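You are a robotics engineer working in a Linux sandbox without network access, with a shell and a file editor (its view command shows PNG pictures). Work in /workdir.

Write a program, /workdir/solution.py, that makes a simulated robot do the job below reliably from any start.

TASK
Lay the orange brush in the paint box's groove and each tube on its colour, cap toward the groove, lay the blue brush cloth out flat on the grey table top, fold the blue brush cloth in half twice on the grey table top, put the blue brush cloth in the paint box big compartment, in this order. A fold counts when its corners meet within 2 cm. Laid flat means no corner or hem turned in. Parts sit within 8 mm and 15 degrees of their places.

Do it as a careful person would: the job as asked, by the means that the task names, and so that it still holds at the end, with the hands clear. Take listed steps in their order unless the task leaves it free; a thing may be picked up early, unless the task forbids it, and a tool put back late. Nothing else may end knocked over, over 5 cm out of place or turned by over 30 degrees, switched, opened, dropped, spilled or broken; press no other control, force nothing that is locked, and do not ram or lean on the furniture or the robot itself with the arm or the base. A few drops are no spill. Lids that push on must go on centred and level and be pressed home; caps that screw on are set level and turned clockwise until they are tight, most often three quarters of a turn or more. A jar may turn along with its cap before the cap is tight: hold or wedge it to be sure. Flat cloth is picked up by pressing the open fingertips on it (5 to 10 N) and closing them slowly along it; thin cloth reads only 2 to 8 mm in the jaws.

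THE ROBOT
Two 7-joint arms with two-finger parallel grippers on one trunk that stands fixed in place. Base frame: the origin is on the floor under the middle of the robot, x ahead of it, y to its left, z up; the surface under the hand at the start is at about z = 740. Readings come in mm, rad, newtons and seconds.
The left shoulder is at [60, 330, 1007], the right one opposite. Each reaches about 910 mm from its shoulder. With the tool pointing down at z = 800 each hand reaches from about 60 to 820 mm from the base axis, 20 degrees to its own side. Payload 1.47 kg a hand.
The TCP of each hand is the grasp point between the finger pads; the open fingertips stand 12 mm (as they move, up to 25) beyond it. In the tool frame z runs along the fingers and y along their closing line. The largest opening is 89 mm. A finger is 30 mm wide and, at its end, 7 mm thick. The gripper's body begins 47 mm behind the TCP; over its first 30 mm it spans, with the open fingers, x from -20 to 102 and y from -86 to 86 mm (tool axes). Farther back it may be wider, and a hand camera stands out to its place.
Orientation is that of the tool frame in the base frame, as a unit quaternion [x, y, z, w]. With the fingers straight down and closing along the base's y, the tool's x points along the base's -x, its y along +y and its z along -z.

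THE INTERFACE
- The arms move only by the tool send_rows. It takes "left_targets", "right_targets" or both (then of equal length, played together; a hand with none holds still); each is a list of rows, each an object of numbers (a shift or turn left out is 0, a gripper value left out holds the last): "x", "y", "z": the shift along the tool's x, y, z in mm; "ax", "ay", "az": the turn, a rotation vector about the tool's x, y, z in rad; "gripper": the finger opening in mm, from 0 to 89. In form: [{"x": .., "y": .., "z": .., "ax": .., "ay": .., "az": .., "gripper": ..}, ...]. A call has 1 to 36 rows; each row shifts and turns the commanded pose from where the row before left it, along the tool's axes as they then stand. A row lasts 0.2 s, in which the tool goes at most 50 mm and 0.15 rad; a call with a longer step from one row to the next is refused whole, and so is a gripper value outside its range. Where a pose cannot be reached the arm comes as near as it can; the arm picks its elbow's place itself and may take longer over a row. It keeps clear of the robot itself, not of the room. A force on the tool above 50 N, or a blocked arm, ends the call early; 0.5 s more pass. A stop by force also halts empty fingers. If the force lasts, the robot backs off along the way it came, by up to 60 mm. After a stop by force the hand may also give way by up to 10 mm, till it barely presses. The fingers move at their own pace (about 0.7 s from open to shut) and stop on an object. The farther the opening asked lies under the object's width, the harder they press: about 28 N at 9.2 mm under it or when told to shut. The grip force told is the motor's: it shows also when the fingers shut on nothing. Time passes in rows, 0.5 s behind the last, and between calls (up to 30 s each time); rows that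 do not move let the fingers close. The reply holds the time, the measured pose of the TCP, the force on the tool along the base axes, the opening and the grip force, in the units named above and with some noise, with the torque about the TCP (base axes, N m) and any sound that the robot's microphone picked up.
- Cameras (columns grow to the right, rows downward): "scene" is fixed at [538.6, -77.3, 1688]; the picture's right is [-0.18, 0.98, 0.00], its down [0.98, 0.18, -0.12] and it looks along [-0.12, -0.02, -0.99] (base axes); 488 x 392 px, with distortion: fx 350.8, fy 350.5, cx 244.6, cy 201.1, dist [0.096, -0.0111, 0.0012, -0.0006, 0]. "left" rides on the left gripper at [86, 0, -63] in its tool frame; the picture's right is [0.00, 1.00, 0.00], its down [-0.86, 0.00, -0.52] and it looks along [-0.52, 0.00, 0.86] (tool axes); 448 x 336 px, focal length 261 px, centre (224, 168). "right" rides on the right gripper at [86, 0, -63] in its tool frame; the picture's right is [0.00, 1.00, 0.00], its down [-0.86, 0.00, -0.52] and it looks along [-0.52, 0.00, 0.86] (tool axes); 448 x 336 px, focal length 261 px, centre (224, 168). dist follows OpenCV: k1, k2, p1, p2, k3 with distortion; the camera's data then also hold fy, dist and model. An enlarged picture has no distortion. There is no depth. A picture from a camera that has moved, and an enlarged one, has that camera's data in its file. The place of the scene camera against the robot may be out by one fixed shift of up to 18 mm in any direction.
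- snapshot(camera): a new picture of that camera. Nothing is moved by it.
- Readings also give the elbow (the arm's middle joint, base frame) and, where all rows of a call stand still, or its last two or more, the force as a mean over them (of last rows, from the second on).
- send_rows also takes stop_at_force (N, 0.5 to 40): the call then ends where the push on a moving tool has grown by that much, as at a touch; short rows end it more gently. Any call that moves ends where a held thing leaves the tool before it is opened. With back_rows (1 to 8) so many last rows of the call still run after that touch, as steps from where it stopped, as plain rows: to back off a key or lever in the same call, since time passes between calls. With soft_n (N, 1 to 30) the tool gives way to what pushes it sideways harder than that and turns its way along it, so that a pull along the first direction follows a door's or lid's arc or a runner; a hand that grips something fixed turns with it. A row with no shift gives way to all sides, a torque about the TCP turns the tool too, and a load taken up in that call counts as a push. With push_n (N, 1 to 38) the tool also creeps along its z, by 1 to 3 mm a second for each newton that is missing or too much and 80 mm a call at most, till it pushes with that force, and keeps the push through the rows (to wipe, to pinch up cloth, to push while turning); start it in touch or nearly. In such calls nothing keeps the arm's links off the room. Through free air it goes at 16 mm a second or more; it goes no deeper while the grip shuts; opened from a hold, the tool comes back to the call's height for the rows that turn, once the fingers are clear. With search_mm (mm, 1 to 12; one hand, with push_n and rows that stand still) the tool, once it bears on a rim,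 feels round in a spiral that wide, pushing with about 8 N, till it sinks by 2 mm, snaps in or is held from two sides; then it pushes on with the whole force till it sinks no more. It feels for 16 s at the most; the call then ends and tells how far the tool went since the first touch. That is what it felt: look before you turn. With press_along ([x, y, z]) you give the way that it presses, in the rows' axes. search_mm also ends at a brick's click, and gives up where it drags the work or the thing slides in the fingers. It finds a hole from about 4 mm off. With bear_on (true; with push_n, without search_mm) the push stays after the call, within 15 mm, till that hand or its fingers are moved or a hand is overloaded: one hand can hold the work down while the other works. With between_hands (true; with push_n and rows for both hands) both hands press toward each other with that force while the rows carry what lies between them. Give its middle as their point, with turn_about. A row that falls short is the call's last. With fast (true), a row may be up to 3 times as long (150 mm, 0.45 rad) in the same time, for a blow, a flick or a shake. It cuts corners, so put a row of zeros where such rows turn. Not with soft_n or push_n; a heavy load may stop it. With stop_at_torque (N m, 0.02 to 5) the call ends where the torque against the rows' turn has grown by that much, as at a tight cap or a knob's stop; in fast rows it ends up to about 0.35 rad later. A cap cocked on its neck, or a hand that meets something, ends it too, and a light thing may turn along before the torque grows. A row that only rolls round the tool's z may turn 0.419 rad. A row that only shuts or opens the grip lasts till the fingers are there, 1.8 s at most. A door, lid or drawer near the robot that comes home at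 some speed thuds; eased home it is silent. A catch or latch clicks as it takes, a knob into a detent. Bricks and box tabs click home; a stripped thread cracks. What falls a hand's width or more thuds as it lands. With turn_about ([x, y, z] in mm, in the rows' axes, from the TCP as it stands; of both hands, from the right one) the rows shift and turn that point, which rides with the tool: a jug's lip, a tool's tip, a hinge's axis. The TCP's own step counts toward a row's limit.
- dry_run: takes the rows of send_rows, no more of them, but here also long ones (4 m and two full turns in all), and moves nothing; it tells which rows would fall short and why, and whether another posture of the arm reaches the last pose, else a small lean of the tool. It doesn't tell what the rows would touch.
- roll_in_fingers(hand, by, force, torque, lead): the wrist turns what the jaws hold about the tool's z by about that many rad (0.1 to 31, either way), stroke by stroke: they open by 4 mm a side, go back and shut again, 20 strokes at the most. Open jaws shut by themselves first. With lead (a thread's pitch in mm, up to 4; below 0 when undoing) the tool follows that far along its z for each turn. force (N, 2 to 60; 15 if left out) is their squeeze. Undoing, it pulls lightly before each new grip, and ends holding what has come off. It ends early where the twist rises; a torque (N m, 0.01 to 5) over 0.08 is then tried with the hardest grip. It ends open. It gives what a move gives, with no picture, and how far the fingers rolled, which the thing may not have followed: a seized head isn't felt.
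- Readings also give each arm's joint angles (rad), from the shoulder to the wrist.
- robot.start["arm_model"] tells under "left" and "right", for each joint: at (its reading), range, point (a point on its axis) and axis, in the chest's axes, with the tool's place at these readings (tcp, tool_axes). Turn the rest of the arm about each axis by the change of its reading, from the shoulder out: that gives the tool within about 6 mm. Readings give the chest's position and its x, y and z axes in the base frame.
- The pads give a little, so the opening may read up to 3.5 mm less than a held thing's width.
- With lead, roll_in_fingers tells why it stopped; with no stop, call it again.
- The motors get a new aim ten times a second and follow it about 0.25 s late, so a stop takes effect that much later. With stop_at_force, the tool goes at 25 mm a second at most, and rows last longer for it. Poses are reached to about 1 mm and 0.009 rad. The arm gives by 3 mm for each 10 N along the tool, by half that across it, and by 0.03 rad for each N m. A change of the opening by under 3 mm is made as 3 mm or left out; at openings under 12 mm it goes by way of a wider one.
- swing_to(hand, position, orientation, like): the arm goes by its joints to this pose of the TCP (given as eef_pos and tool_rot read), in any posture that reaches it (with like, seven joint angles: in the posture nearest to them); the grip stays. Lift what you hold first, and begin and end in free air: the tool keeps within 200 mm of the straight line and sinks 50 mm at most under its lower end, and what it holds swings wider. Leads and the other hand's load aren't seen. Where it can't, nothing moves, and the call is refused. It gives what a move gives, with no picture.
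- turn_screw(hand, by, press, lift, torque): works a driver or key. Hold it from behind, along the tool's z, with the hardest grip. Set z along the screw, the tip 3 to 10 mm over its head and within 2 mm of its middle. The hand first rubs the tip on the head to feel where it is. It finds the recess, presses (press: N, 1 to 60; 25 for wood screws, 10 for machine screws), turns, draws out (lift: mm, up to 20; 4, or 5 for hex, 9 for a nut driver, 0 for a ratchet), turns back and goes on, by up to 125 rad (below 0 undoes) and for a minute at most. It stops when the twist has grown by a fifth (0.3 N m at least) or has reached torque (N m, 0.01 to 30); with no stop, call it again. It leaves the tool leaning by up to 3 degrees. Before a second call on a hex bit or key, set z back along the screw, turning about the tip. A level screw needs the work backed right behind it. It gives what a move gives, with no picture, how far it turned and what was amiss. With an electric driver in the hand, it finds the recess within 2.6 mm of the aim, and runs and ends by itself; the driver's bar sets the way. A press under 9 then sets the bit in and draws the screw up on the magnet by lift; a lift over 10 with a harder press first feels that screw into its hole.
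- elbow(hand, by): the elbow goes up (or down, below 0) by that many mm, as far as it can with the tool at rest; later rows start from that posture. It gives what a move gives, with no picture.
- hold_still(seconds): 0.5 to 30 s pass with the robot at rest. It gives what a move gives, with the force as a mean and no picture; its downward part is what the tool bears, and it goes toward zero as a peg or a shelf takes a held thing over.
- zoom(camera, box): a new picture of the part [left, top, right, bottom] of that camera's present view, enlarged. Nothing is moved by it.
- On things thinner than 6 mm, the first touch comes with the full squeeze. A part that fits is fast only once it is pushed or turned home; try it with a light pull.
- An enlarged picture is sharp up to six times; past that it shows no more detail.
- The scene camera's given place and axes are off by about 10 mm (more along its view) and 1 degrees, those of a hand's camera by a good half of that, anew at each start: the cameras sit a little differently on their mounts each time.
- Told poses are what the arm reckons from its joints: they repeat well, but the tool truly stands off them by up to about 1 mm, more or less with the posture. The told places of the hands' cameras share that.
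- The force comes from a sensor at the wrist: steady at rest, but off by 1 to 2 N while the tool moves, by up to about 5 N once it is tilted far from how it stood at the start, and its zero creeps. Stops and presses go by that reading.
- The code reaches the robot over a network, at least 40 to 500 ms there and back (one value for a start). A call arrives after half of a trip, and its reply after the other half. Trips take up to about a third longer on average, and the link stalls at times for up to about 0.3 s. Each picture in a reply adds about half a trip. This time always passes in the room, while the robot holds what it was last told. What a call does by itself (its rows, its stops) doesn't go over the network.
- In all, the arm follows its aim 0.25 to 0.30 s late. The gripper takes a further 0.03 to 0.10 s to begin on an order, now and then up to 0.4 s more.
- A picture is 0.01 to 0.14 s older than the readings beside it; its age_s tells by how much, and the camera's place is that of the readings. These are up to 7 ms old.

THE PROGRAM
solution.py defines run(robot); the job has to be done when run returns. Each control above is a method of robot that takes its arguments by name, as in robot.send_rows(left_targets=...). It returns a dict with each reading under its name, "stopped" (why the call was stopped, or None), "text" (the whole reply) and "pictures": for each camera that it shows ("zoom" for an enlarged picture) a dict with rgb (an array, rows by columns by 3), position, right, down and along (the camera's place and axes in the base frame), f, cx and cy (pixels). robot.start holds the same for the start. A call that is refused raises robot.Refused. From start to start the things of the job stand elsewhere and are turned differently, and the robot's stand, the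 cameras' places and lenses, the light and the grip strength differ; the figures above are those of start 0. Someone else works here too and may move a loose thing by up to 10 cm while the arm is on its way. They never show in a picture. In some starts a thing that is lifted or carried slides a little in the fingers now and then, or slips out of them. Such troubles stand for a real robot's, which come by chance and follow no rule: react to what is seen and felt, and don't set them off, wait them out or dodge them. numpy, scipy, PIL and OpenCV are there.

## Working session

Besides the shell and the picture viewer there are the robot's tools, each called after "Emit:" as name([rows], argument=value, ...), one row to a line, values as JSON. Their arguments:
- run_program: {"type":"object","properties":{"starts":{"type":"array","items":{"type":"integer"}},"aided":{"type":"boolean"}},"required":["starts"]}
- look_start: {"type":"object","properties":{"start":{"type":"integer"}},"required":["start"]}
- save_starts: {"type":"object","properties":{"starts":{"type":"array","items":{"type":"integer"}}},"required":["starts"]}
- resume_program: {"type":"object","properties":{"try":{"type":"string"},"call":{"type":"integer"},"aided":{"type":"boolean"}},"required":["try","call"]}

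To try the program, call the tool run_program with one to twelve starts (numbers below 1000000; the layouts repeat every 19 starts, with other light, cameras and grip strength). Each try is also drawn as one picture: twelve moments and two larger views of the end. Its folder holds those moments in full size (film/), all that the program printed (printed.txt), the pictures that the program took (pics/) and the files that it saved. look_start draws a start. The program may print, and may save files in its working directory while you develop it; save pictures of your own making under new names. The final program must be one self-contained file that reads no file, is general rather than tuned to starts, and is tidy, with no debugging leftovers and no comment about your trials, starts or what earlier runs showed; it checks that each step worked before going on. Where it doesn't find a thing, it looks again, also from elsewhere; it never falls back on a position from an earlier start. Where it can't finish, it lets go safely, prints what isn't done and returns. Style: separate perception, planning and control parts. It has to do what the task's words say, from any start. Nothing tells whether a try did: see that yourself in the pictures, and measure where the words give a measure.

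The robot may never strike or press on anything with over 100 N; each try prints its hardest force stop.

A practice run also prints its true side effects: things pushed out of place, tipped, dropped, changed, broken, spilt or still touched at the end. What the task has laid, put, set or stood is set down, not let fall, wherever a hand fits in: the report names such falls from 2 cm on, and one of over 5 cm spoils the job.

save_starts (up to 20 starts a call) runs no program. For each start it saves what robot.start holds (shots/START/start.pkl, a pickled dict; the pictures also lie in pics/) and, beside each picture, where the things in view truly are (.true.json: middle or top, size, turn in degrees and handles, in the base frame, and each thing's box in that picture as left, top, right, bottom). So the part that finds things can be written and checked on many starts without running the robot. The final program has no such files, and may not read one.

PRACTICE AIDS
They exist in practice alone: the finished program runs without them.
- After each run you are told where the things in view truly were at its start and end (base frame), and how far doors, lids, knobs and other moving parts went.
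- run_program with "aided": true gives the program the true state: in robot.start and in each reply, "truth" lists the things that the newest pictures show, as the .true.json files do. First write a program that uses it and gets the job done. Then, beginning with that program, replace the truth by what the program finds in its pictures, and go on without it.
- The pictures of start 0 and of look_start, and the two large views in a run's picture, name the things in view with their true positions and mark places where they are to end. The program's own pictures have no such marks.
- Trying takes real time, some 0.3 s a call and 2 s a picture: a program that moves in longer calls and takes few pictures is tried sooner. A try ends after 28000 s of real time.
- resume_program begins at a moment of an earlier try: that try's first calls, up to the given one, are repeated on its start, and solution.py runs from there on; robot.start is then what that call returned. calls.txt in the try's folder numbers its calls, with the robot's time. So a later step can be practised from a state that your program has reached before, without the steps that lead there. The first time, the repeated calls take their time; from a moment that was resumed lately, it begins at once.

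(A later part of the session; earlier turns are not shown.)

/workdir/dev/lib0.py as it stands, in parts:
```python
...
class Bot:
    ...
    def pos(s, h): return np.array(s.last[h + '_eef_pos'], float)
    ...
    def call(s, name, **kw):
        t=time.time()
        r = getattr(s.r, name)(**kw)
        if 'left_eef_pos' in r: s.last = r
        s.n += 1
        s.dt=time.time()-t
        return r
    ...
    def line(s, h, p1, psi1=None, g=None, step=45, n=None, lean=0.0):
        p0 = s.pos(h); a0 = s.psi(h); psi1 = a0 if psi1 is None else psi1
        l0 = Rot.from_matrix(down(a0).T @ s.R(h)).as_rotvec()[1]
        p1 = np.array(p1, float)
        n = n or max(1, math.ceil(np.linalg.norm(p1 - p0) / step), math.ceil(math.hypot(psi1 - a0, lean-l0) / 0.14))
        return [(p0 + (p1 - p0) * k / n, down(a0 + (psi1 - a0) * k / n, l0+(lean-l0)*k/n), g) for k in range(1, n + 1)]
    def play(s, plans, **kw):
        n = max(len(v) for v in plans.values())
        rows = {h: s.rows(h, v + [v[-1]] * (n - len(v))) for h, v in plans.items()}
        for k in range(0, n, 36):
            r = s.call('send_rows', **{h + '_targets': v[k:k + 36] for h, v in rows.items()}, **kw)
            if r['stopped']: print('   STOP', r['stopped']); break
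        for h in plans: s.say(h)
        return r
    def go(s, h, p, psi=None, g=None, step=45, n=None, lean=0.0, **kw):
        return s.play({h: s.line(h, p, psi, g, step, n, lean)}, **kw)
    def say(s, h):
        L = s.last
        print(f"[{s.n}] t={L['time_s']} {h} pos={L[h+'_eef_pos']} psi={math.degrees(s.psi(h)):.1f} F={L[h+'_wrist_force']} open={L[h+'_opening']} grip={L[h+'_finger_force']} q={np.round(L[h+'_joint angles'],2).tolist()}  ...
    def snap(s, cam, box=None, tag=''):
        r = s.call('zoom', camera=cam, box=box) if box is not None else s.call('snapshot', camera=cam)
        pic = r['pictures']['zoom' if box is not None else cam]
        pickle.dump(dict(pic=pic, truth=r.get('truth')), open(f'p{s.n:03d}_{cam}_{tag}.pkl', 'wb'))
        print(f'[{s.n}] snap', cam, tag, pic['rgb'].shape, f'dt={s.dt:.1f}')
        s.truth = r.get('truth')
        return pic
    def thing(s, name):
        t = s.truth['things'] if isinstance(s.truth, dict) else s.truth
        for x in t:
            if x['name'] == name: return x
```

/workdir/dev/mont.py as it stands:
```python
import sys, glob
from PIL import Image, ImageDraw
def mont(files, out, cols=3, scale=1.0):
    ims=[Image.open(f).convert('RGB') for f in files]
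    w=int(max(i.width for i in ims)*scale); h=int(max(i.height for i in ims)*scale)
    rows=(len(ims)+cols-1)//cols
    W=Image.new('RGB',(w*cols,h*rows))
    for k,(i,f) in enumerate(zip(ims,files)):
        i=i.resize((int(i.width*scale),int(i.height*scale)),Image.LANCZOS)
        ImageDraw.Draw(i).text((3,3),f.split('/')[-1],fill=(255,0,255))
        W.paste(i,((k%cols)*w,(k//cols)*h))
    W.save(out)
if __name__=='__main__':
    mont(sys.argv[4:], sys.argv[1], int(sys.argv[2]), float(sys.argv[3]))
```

View /workdir/v/a.png

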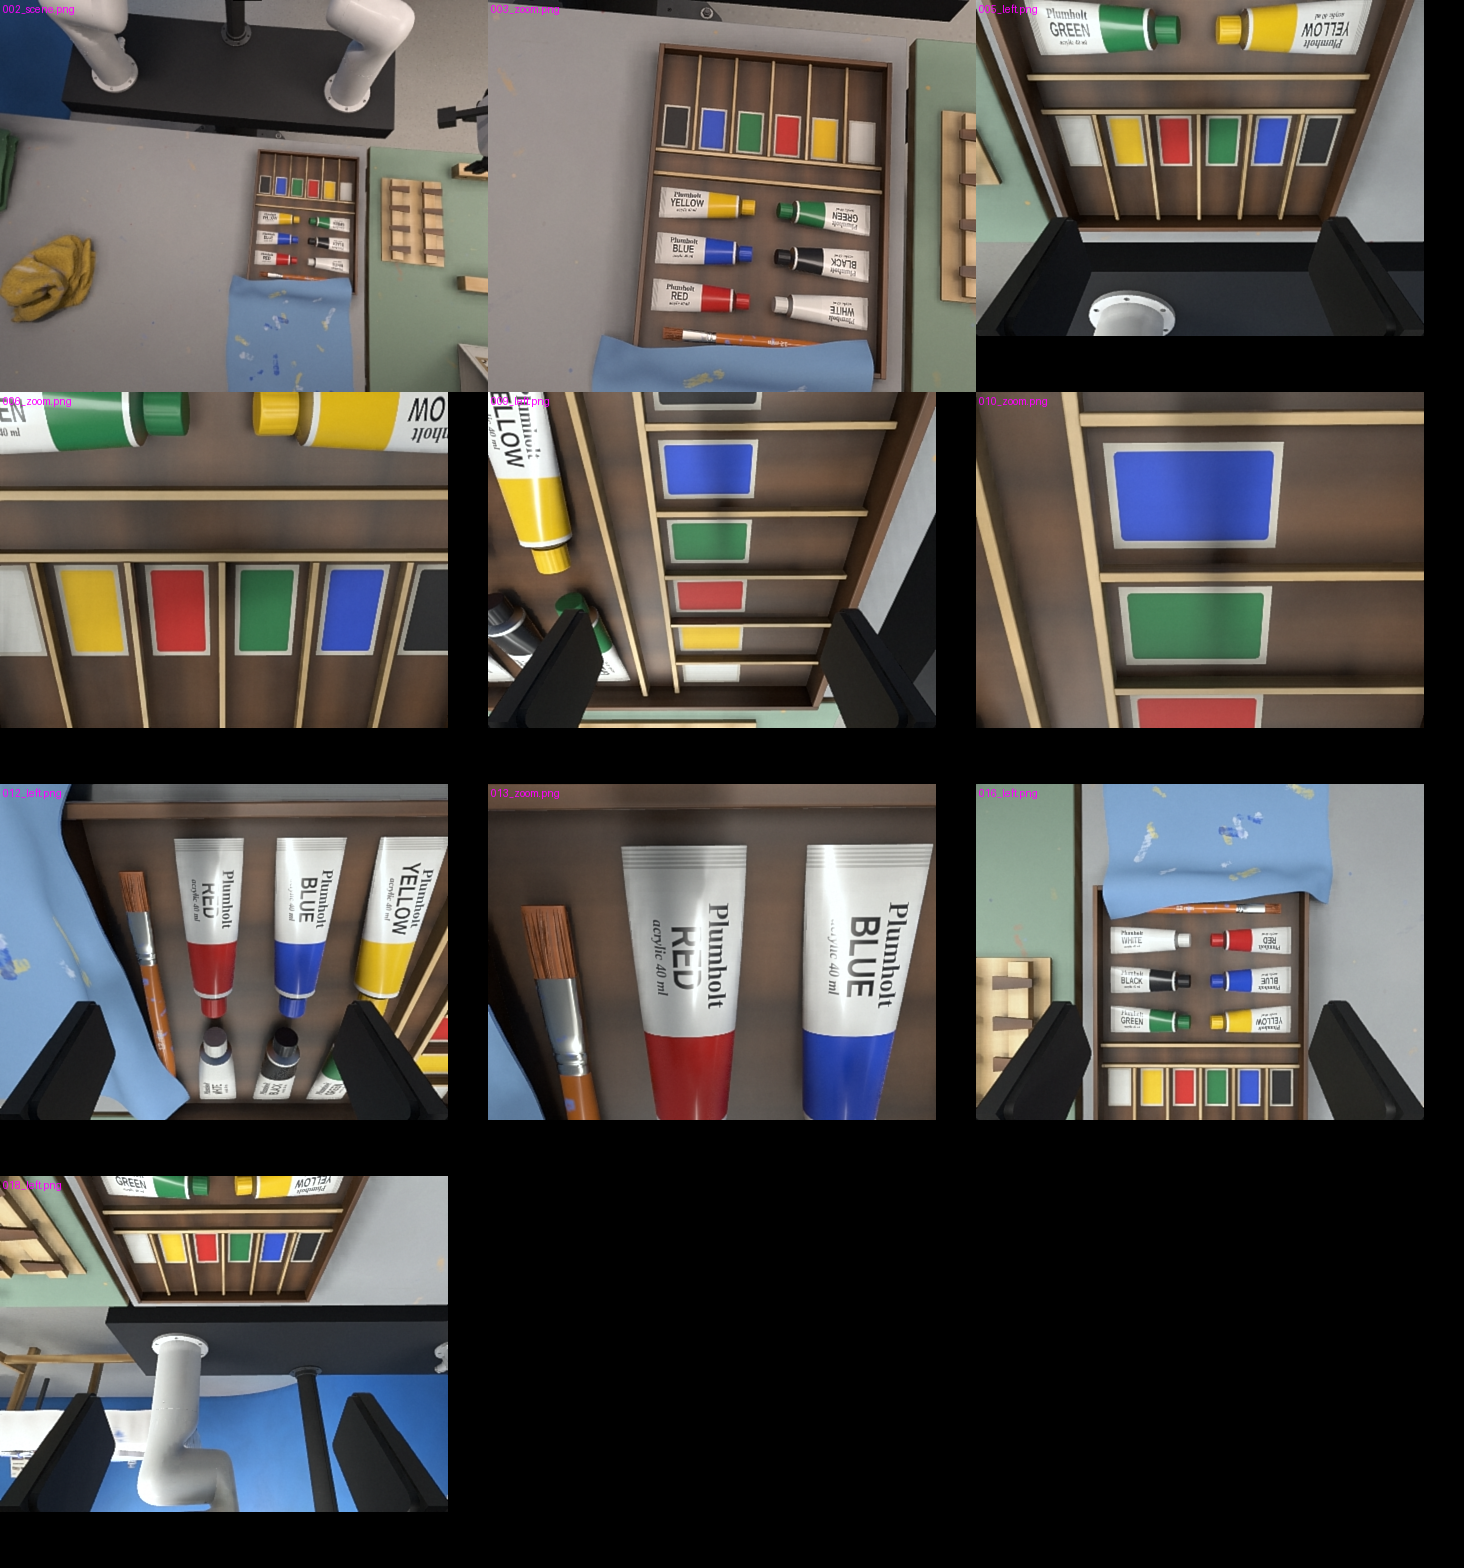

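```bash
cd /workdir; cat > dev/util.py <<'EOF'
import numpy as np, cv2, json, pickle
from PIL import Image
def load(path):
    if path.endswith('.pkl'): return pickle.load(open(path,'rb'))['pic']
    d=json.load(open(path[:-4]+'.json')); d={k:(np.array(v) if isinstance(v,list) else v) for k,v in d.items()}
    d['rgb']=np.array(Image.open(path).convert('RGB')); return d
def proj(p,P):
    d=np.asarray(P,float)-p['position']; z=d@p['along']; x=d@p['right']/z; y=d@p['down']/z
    if 'dist' in p:
        k1,k2,p1,p2,k3=p['dist']; r=x*x+y*y; k=1+r*(k1+r*(k2+r*k3))
        x,y=x*k+2*p1*x*y+p2*(r+2*x*x), y*k+p1*(r+2*y*y)+2*p2*x*y
    return np.stack([p['cx']+p['f']*x,p['cy']+p.get('fy',p['f'])*y],-1)
def ortho(p,x0,x1,y0,y1,z,res=1.0,grid=50):
    # picture: up = +x, left = +y
    xs=np.arange(x1,x0,-res); ys=np.arange(y1,y0,-res)
    P=np.stack(np.broadcast_arrays(xs[:,None],ys[None,:],z),-1)
    uv=proj(p,P).astype(np.float32)-0.5
    im=cv2.remap(p['rgb'],uv[...,0],uv[...,1],cv2.INTER_CUBIC)
    if grid:
        for x in range(int(np.ceil(x0/grid))*grid,int(x1),grid):
            r=int(round((x1-x)/res)); cv2.line(im,(0,r),(8,r),(255,0,255),1); cv2.putText(im,str(x),(9,r+4),0,0.35,(255,0,255))
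            for y in range(int(np.ceil(y0/grid))*grid,int(y1),grid):
                cv2.circle(im,(int(round((y1-y)/res)),r),1,(255,0,255),-1)
        for y in range(int(np.ceil(y0/grid))*grid,int(y1),grid):
            c=int(round((y1-y)/res)); cv2.line(im,(c,0),(c,8),(255,0,255),1); cv2.putText(im,str(y),(c-10,20),0,0.35,(255,0,255))
    return im
def save(im,f): Image.fromarray(im).save(f)
EOF
python3 -c "
import sys; sys.path.insert(0,'dev')
from util import *
R='runs/003_start3/'
a=ortho(load(R+'p005_left_.pkl'),240,640,80,380,746,0.6,20)
b=ortho(load(R+'p003_scene_.pkl'),240,640,80,380,746,0.6,20)
c=ortho(load(R+'p014_left_.pkl'),240,640,80,380,754,0.6,20)
save(np.hstack([a,b,c]),'v/a.png')
"
```

```text
(no output)
```

View /workdir/v/a.png

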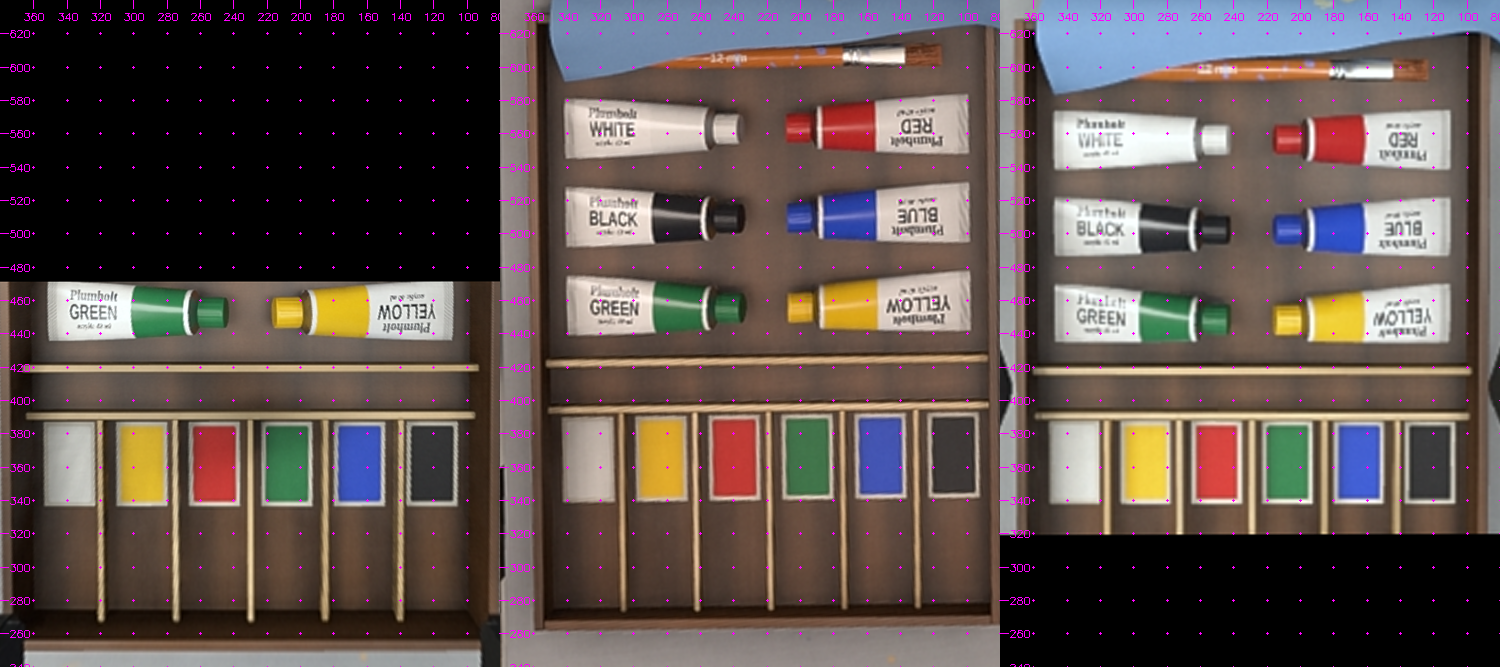

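```bash
cd /workdir && cat >> dev/lib0.py <<'EOF'
    def cloth(s, tag=''):
        s.snap('scene', tag=tag); c = s.thing('blue brush cloth')
        print('   CLOTH', tag, c and {k: c[k] for k in c if k not in ('name', 'box', 'corners')}); return c
    def pinch(s, hands, w=50, f=7, n=10):
        s.play({h: s.line(h, s.pos(h) - [0, 0, 4], n=2) for h in hands}, push_n=f)
        r = s.call('send_rows', **{h + '_targets': [dict(gripper=float(w))]*3+[dict(gripper=float(g)) for g in np.linspace(w, 0, n + 1)[1:]] + [dict(gripper=0.0)] * 2 for h in hands}, push_n=f)
        print('  pinch', r['stopped']); [s.say(h) for h in hands]
EOF
cat > dev/e2.py <<'EOF'
def run(robot):
    b = Bot(robot)
    r = b.play({'left': b.line('left', [330, 480, 1050], 1.57), 'right': b.line('right', [450, -300, 1000], -1.0)})
    c = b.cloth('start')
    P = np.array([690, -85, 790.])
    b.go('right', P+[0,0,60], -math.pi/2*0-0.2, g=50)
    b.go('right', P-[0,0,15])
    b.snap('right')
    r=b.go('right', P-[0,0,40], step=3, stop_at_force=3); print(r['text'])
    b.pinch(['right'])
    b.snap('right')
    b.go('right', b.pos('right')+[0,0,40], step=10)
    b.snap('right'); b.cloth('lift')
    b.go('right', b.pos('right')+[0,-150,0], step=15)
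    b.snap('right'); b.cloth('drag')
    b.go('right', b.pos('right')+[0,-150,0], step=15)
    b.snap('right'); b.cloth('drag2')
    b.go('right', b.pos('right')+[0,-30,-35], step=15)
    b.go('right', b.pos('right'), g=50, n=3)
    b.go('right', b.pos('right')+[0,0,100], step=25)
    b.snap('right'); 
    b.go('right', [400,-500,1000])
    b.cloth('drag2')
EOF
cat dev/lib0.py dev/e2.py > solution.py
```

```text
(no output)
```

Emit:
run_program(starts=[0], aided=true)

```text
start 0: the program ran to its end; ended at 35 s after 24 calls; force stops 0; side effects: none; picture: runs/004_start0/film.png
truly, at the start (base frame, mm): white small tube middle [548.0, 146.0, 754.0], turned -90.0 degrees; yellow small tube middle [444.0, 14.0, 754.0], turned 90.0 degrees; red small tube middle [548.0, 15.0, 754.0], turned 90.0 degrees; green small tube middle [444.0, 146.0, 754.0], turned -90.0 degrees; blue small tube middle [496.0, 14.0, 754.0], turned 90.0 degrees; black small tube middle [496.0, 146.0, 754.0], turned -90.0 degrees; blue brush cloth middle [714.0, 22.0, 747.0], its own corners [[559.0, 201.0, 751.0], [513.0, -79.0, 741.0], [867.0, -151.0, 741.0], [907.0, 149.0, 741.0]], 100% lying open; grey table top top [573.0, -370.0, 740.0], turned 90.0 degrees; paint box big compartment top [512.0, 80.0, 746.0], turned -90.0 degrees; canvas key middle [441.0, 319.0, 759.0], turned -180.0 degrees; canvas key middle [389.0, 319.0, 759.0], turned -180.0 degrees; paint box middle [438.0, 80.0, 753.0], turned -90.0 degrees; canvas key middle [493.0, 319.0, 759.0], turned -180.0 degrees; canvas key middle [337.0, 319.0, 759.0], turned -180.0 degrees; key rest middle [415.0, 355.0, 748.0], turned -90.0 degrees; canvas key middle [441.0, 399.0, 759.0], turned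 -180.0 degrees
truly, at the end (base frame, mm): white small tube middle [548.0, 146.0, 754.0], turned -90.0 degrees; yellow small tube middle [444.0, 14.0, 754.0], turned 90.0 degrees; red small tube middle [548.0, 15.0, 754.0], turned 90.0 degrees; green small tube middle [444.0, 146.0, 754.0], turned -90.0 degrees; blue small tube middle [496.0, 14.0, 754.0], turned 90.0 degrees; black small tube middle [496.0, 146.0, 754.0], turned -90.0 degrees; orange brush middle [589.0, 81.0, 752.0], turned -89.0 degrees; blue brush cloth middle [692.0, -297.0, 744.0], its own corners [[552.0, -134.0, 741.0], [560.0, -336.0, 741.0], [869.0, -423.0, 741.0], [787.0, -132.0, 741.0]], 80% lying open; grey table top top [573.0, -370.0, 740.0], turned 90.0 degrees; paint box big compartment top [512.0, 80.0, 746.0], turned -90.0 degrees; canvas key middle [337.0, 399.0, 759.0], turned -180.0 degrees; canvas key middle [389.0, 399.0, 759.0], turned -180.0 degrees; canvas key middle [441.0, 399.0, 759.0], turned -180.0 degrees; canvas key middle [337.0, 319.0, 759.0], turned -180.0 degrees; yellow t-shirt middle [644.0, -530.0, 775.0], its own corners (two of the hem, then the upper outer ends) [[564.0, -525.0, 742.0], [639.0, -507.0, 741.0], [661.0, -628.0, 741.0], [584.0, -457.0, 743.0]], the middle of its top edge [736.0, -582.0, 742.0], 17% lying open; canvas key middle [389.0, 319.0, 759.0], turned -180.0 degrees
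si=-11.7 F=[-2.1, -0.7, 8.9] open=50.4 grip=1.8 q=[0.74, 1.07, -0.63, 1.15, 0.62, 1.1, -2.84] dt=5.0 pics=[]
  pinch None
[8] t=15.4 right pos=[691.5, -85.3, 766.3] psi=-11.7 F=[-0.8, -1.0, 6.7] open=2.4 grip=27.6 q=[0.74, 1.07, -0.63, 1.16, 0.61, 1.09, -2.84] dt=17.3 pics=[]
[9] snap right  (336, 448, 3) dt=2.2
[10] t=17.5 right pos=[689.9, -83.7, 800.4] psi=-11.6 F=[0.1, 0.2, -0.2] open=2.4 grip=27.6 q=[0.73, 1.02, -0.63, 1.13, 0.58, 1.16, -2.83] dt=6.1 pics=[]
[11] snap right  (336, 448, 3) dt=1.4
[12] snap scene lift (392, 488, 3) dt=2.9
   CLOTH lift {'centre': [711.0, 12.0, 752.0], 'top_z': 793.0, 'own_corners': [[568.0, 191.0, 747.0], [527.0, -94.0, 741.0], [849.0, -162.0, 741.0], [899.0, 136.0, 741.0]], 'lies_open': 0.9}
[13] t=21.1 right pos=[690.0, -234.0, 800.5] psi=-11.6 F=[0.1, 0.3, 0.0] open=2.4 grip=28.1 q=[0.53, 0.83, -0.53, 1.42, 0.46, 1.02, -3.04] dt=12.6 pics=[]
[14] snap right  (336, 448, 3) dt=1.8
[15] snap scene drag (392, 488, 3) dt=2.8
   CLOTH drag {'centre': [705.0, -130.0, 751.0], 'top_z': 793.0, 'own_corners': [[568.0, 36.0, 747.0], [555.0, -169.0, 741.0], [859.0, -289.0, 741.0], [862.0, 13.0, 741.0]], 'lies_open': 0.82}
[16] t=24.9 right pos=[690.0, -385.1, 800.7] psi=-11.6 F=[-0.2, 0.2, 0.3] open=2.4 grip=27.8 q=[-0.09, 0.73, 0.0, 1.48, 0.01, 0.93, -3.03] dt=10.3 pics=[]
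[17] snap right  (336, 448, 3) dt=1.6
[18] snap scene drag2 (392, 488, 3) dt=2.1
   CLOTH drag2 {'centre': [693.0, -274.0, 748.0], 'top_z': 792.0, 'own_corners': [[550.0, -111.0, 741.0], [551.0, -325.0, 741.0], [866.0, -404.0, 741.0], [795.0, -110.0, 741.0]], 'lies_open': 0.78}
[19] t=27.4 right pos=[689.9, -413.6, 766.7] psi=-11.6 F=[-0.4, 1.1, 2.8] open=2.4 grip=28.2 q=[-0.22, 0.8, 0.11, 1.47, -0.11, 0.87, -3.0] dt=8.0 pics=[]
[20] t=28.8 right pos=[689.1, -414.2, 764.8] psi=-11.6 F=[0.1, 0.3, 0.0] open=50.0 grip=0.1 q=[-0.22, 0.81, 0.11, 1.46, -0.11, 0.88, -3.0] dt=7.7 pics=[]
[21] t=30.5 right pos=[689.5, -414.6, 865.5] psi=-11.6 F=[-0.1, 0.2, 0.0] open=50.0 grip=0.1 q=[-0.24, 0.66, 0.14, 1.41, -0.09, 1.08, -3.02] dt=10.8 pics=[]
[22] snap right  (336, 448, 3) dt=3.0
[23] t=34.3 right pos=[400.3, -498.6, 1000.3] psi=-11.8 F=[-0.2, 0.2, 0.0] open=50.0 grip=0.1 q=[-2.33, 0.72, 2.14, 2.23, -0.6, 1.39, -2.87] dt=6.0 pics=[]
[24] snap scene drag2 (392, 488, 3) dt=1.4
   CLOTH drag2 {'centre': [692.0, -297.0, 744.0], 'top_z': 767.0, 'own_corners': [[552.0, -134.0, 741.0], [560.0, -336.0, 741.0], [869.0, -423.0, 741.0], [787.0, -132.0, 741.0]], 'lies_open': 0.8}
```

```bash
cd /workdir; head -12 runs/004_start0/printed.txt | cut -c1-220;  grep -A3 '^\[6\]' runs/004_start0/printed.txt | cut -c1-220; cat > dev/last.sh <<'EOF'
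#!/bin/bash
# usage: last.sh cols scale pattern
d=$(ls -d runs/*/ | sort | tail -1)
python3 dev/mont.py v/a.png ${1:-4} ${2:-0.8} $(ls $d/pics/*${3}*.png | grep -v /000_)
EOF
chmod +x dev/last.sh; dev/last.sh 4 0.8
```

```text
[1] t=3.1 left pos=[330.0, 480.3, 1049.7] psi=90.2 F=[0.2, 0.0, -0.2] open=88.8 grip=0.0 q=[0.06, -0.66, -0.42, 2.32, -0.25, 1.43, -1.81] dt=3.8 pics=[]
[1] t=3.1 right pos=[450.0, -300.1, 1000.6] psi=-57.1 F=[0.1, 0.2, 0.4] open=88.8 grip=0.0 q=[1.1, -0.48, -0.88, 2.22, -0.38, 1.26, -1.74] dt=3.8 pics=[]
[2] snap scene start (392, 488, 3) dt=1.4
   CLOTH start {'centre': [714.0, 22.0, 747.0], 'top_z': 772.0, 'own_corners': [[559.0, 201.0, 751.0], [513.0, -79.0, 741.0], [867.0, -151.0, 741.0], [907.0, 149.0, 741.0]], 'lies_open': 1.0}
[3] t=6.0 right pos=[690.9, -86.3, 850.6] psi=-11.6 F=[0.5, -0.3, -0.1] open=50.0 grip=0.0 q=[0.74, 0.96, -0.68, 1.1, 0.57, 1.25, -2.82] dt=4.6 pics=[]
[4] t=7.4 right pos=[689.8, -84.5, 774.4] psi=-11.7 F=[0.2, 0.3, -0.2] open=50.0 grip=0.0 q=[0.74, 1.05, -0.64, 1.16, 0.62, 1.12, -2.85] dt=1.8 pics=[]
[5] snap right  (336, 448, 3) dt=1.0
   STOP stopped in row 6 (right hand): the force on the tool changed by as much as was asked; the commanded pose now lies on the row's line, as far along as the tool got
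[6] t=9.8 right pos=[690.3, -84.3, 764.9] psi=-11.7 F=[0.0, 0.3, 1.1] open=50.0 grip=0.1 q=[0.74, 1.07, -0.63, 1.16, 0.62, 1.1, -2.85] dt=5.8 pics=[]
time_s: 9.8
left_eef_pos: [329.8, 480.4, 1049.9]
left_tool_rot: [-0.707, 0.707, -0.001, 0.001]
[6] t=9.8 right pos=[690.3, -84.3, 764.9] psi=-11.7 F=[0.0, 0.3, 1.1] open=50.0 grip=0.1 q=[0.74, 1.07, -0.63, 1.16, 0.62, 1.1, -2.85] dt=5.8 pics=[]
time_s: 9.8
left_eef_pos: [329.8, 480.4, 1049.9]
left_tool_rot: [-0.707, 0.707, -0.001, 0.001]
```

View /workdir/v/a.png

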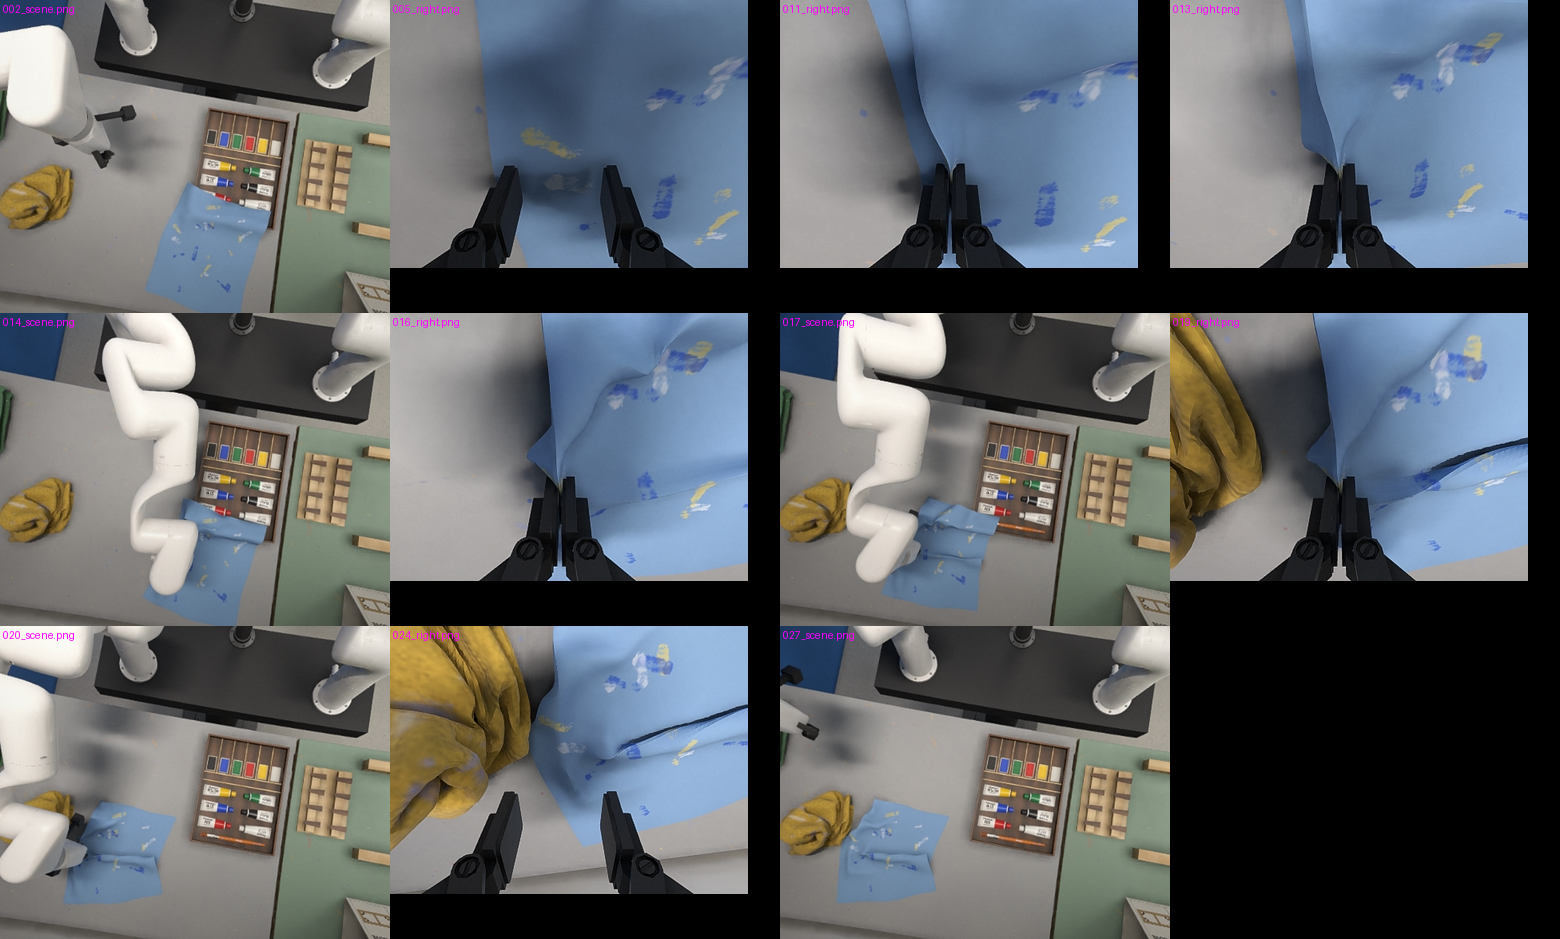

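```bash
cd /workdir && cat > dev/lib1.py <<'EOF'
import math, pickle, time
import numpy as np
import cv2
from scipy.spatial.transform import Rotation as Rot
PI = math.pi
SHOULDER = {'left': np.array([60., 330., 1007.]), 'right': np.array([60., -330., 1007.])}
SIDE = {'left': 1, 'right': -1}
def unit(v):
    v = np.asarray(v, float); return v / (np.linalg.norm(v) + 1e-12)
def hd(a): return np.array([math.cos(a), math.sin(a)])
def ang(v): return math.atan2(v[1], v[0])
def at(xy, z): return np.array([xy[0], xy[1], z], float)
def tiltR(t): return Rot.from_rotvec([t[1], -t[0], 0]).as_matrix()
class Pose:
    def __init__(s, p, psi, tilt=(0, 0), g=None):
        s.p = np.array(p, float); s.psi = float(psi); s.tilt = np.array(tilt, float); s.g = g
    @property
    def R(s):
        c, n = math.cos(s.psi), math.sin(s.psi)
        return tiltR(s.tilt) @ np.array([[-c, -n, 0], [-n, c, 0], [0, 0, -1.0]])
    def but(s, p=None, d=(0, 0, 0), psi=None, tilt=None, g=None, z=None):
        q = (s.p if p is None else np.array(p, float)) + d
        if z is not None: q[2] = z
        return Pose(q, s.psi if psi is None else psi, s.tilt if tilt is None else tilt, g)
def reach_tilt(h, p, lim=632):
    v = np.array(p[:2]) - SHOULDER[h][:2]; r = np.linalg.norm(v)
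    for t in np.arange(0, 1.0, 0.02):
        if math.hypot(r - 247 * math.sin(t) - 76 * math.cos(t), p[2] + 247 * math.cos(t) - 76 * math.sin(t) - 1007) < lim: break
    return v / r * t
def span(a, b, step, turn=0.13):
    return max(np.linalg.norm(b.p - a.p) / step, (abs(b.psi - a.psi) + np.linalg.norm(b.tilt - a.tilt)) / turn)
def mix(a, b, u): return Pose(a.p + (b.p - a.p) * u, a.psi + (b.psi - a.psi) * u, a.tilt + (b.tilt - a.tilt) * u, b.g)
class Bot:
    def __init__(s, robot):
        s.r = robot; s.last = robot.start; s.n = 0; s.dt = 0; s.truth = robot.start.get('truth')
        s.cmd = {h: s.pose(h) for h in SIDE}
    def pos(s, h): return np.array(s.last[h + '_eef_pos'], float)
    def pose(s, h):
        R = Rot.from_quat(s.last[h + '_tool_rot']).as_matrix(); p = s.pos(h)
        tilt = unit(R[:2, 2]) * math.acos(min(1, -R[2, 2]))
        y = (tiltR(tilt).T @ R)[:, 1]; a = math.atan2(-y[0], y[1])
        g = ang(p - SHOULDER[h]) + SIDE[h] * (PI + s.last[h + '_joint angles'][6])
        return Pose(p, a + 2 * PI * round((g - a) / 2 / PI), tilt)
    def call(s, name, **kw):
        t = time.time(); r = getattr(s.r, name)(**kw)
        if 'left_eef_pos' in r: s.last = r
        s.n += 1; s.dt = time.time() - t
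        return r
    def rows(s, a, poses):
        out = []
        for b in poses:
            d = a.R.T @ (b.p - a.p); w = Rot.from_matrix(a.R.T @ b.R).as_rotvec()
            row = dict(zip(('x', 'y', 'z', 'ax', 'ay', 'az'), map(float, np.r_[d, w])))
            if b.g is not None: row['gripper'] = float(b.g)
            out.append(row); a = b
        return out
    def move(s, ways, step=45, **kw):
        ways = {h: (w if isinstance(w, list) else [w]) for h, w in ways.items()}
        cur = {h: s.cmd[h] for h in ways}; path = {h: [] for h in ways}
        for k in range(len(next(iter(ways.values())))):
            n = max(1, math.ceil(max(span(cur[h], ways[h][k], step) for h in ways) - 1e-6))
            for h in ways:
                path[h] += [mix(cur[h], ways[h][k], (i + 1) / n) for i in range(n)]; cur[h] = ways[h][k]
        rows = {h: s.rows(s.cmd[h], path[h]) for h in ways}; n = len(next(iter(rows.values())))
        size = math.ceil(n / math.ceil(n / 36))
        for k in range(0, n, size):
            r = s.call('send_rows', **{h + '_targets': v[k:k + size] for h, v in rows.items()}, **kw)
            if 'short' in r['text']: print('   SHORT', [l for l in r['text'].split('\n') if 'short' in l])
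            if r['stopped']: print('   STOP', r['stopped'][:110]); break
        for h in ways:
            m = s.pose(h)
            ok = not r['stopped'] and not kw and np.linalg.norm(m.p - cur[h].p) < 2.5 and np.abs(m.R - cur[h].R).max() < 0.02
            s.cmd[h] = cur[h].but() if ok else m
            s.say(h)
        return r
    def go(s, h, w, step=45, **kw): return s.move({h: w}, step, **kw)
    def say(s, h):
        L = s.last; m = s.pose(h)
        print(f"[{s.n}] t={L['time_s']} {h[0]} {L[h+'_eef_pos']} psi={math.degrees(m.psi):.0f} tilt={math.degrees(np.linalg.norm(m.tilt)):.0f} F={L[h+'_wrist_force']} o={L[h+'_opening']} q={np.round(L[h+'_joint angles'],1).tolist()} dt={s.dt:.0f}")
    def snap(s, cam, box=None, tag=''):
        r = s.call('zoom', camera=cam, box=box) if box is not None else s.call('snapshot', camera=cam)
        pic = r['pictures']['zoom' if box is not None else cam]
        pickle.dump(dict(pic=pic, truth=r.get('truth')), open(f'p{s.n:03d}_{cam}_{tag}.pkl', 'wb'))
        s.truth = r.get('truth')
        return pic
    def thing(s, name):
        for x in s.truth or []:
            if x['name'] == name: return x
    def cloth(s, tag='', cam='scene'):
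        s.snap(cam, tag=tag); c = s.thing('blue brush cloth')
        print(f'[{s.n}] CLOTH', tag, c and {k: c[k] for k in c if k not in ('name', 'box', 'corners')}); return c
    def grip(s, hands, gs, **kw):
        r = s.call('send_rows', **{h + '_targets': [dict(gripper=float(g)) for g in gs] for h in hands}, **kw)
        if r['stopped']: print('   STOP', r['stopped'][:110])
        for h in hands:
            if kw: s.cmd[h] = s.pose(h)
            s.say(h)
    def pinch(s, hands, w, f=7, n=8):
        s.grip(hands, [w] * 5 + list(np.linspace(w, 0, n + 1)[1:]) + [0, 0], push_n=f)
    def lift(s, hands, dz=10):
        s.move({h: s.cmd[h].but(d=(0, 0, dz)) for h in hands}, 8)
def yaw_for(h, p, psi, mod=2 * PI, near=None):
    al = ang(np.array(p[:2]) - SHOULDER[h][:2]); mid = al + SIDE[h] * PI
    c = [psi + k * mod for k in range(-6, 7) if abs(psi + k * mod - mid) < PI - 0.25] or [psi + mod * round((mid - psi) / mod)]
    return min(c, key=lambda a: abs(a - (mid if near is None else near)))
def tipz(w): return 12 + math.sqrt(55**2 - (w / 2 - 9)**2) - 42.04
def near_corners(c):
    C = np.array(c['own_corners']); o = np.argsort(C[:, 0]); n = C[o[:2]]; f = C[o[2:]]
    n = n[np.argsort(-n[:, 1])]; f = f[np.argsort(-f[:, 1])]
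    return n[0], n[1], f[0], f[1]
EOF
cat > dev/e3.py <<'EOF'
def run(robot):
    b = Bot(robot)
    var = {422: 'A', 376: 'B', 501: 'C', 419: 'D'}[int(b.pos('left')[0])]
    c = b.thing('blue brush cloth'); NL, NR, FL, FR = near_corners(c)
    P = np.array([700, c['centre'][1]])
    h = 'left' if P[1] > 30 else 'right'; o = 'right' if h == 'left' else 'left'
    dx = 650 - min(NL[0], NR[0])
    if var == 'A': psi, w = SIDE[h] * PI / 2, 50
    elif var == 'B': psi, w = SIDE[h] * PI, 80
    elif var == 'C': psi, w = SIDE[h] * PI, 30
    elif var == 'D': psi, w = SIDE[h] * PI/2, 30
    b.move({h: Pose(at(P, 860), psi, reach_tilt(h, at(P, 860)), g=w), o: Pose([380, SIDE[o] * 380, 1000], SIDE[o] * PI / 2)})
    b.go(h, Pose(at(P, 744 + tipz(w)), psi, reach_tilt(h, at(P, 765), 642)), 25)
    b.snap(h)
    E = P + [dx, -60]
    if var == 'B':
        b.grip([h], [w] * 6, push_n=5)
        z = b.pos(h)[2]
        b.go(h, Pose(at(E, z), psi, reach_tilt(h, at(E, z))), 12, push_n=5)
    else:
        b.pinch([h], w); b.lift([h], 20 if var != 'D' else 40)
        z = b.pos(h)[2]
        b.go(h, Pose(at(E, z), psi, reach_tilt(h, at(E, z))), 15)
        b.grip([h], [w] * 3)
    b.go(h, [b.cmd[h].but(d=(-10, 0, 80), tilt=reach_tilt(h, at(E, 850))), Pose([450, SIDE[h] * 380, 1000], psi)])
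    b.cloth('after')
EOF
cat dev/lib1.py dev/e3.py > solution.py
```

```text
(no output)
```

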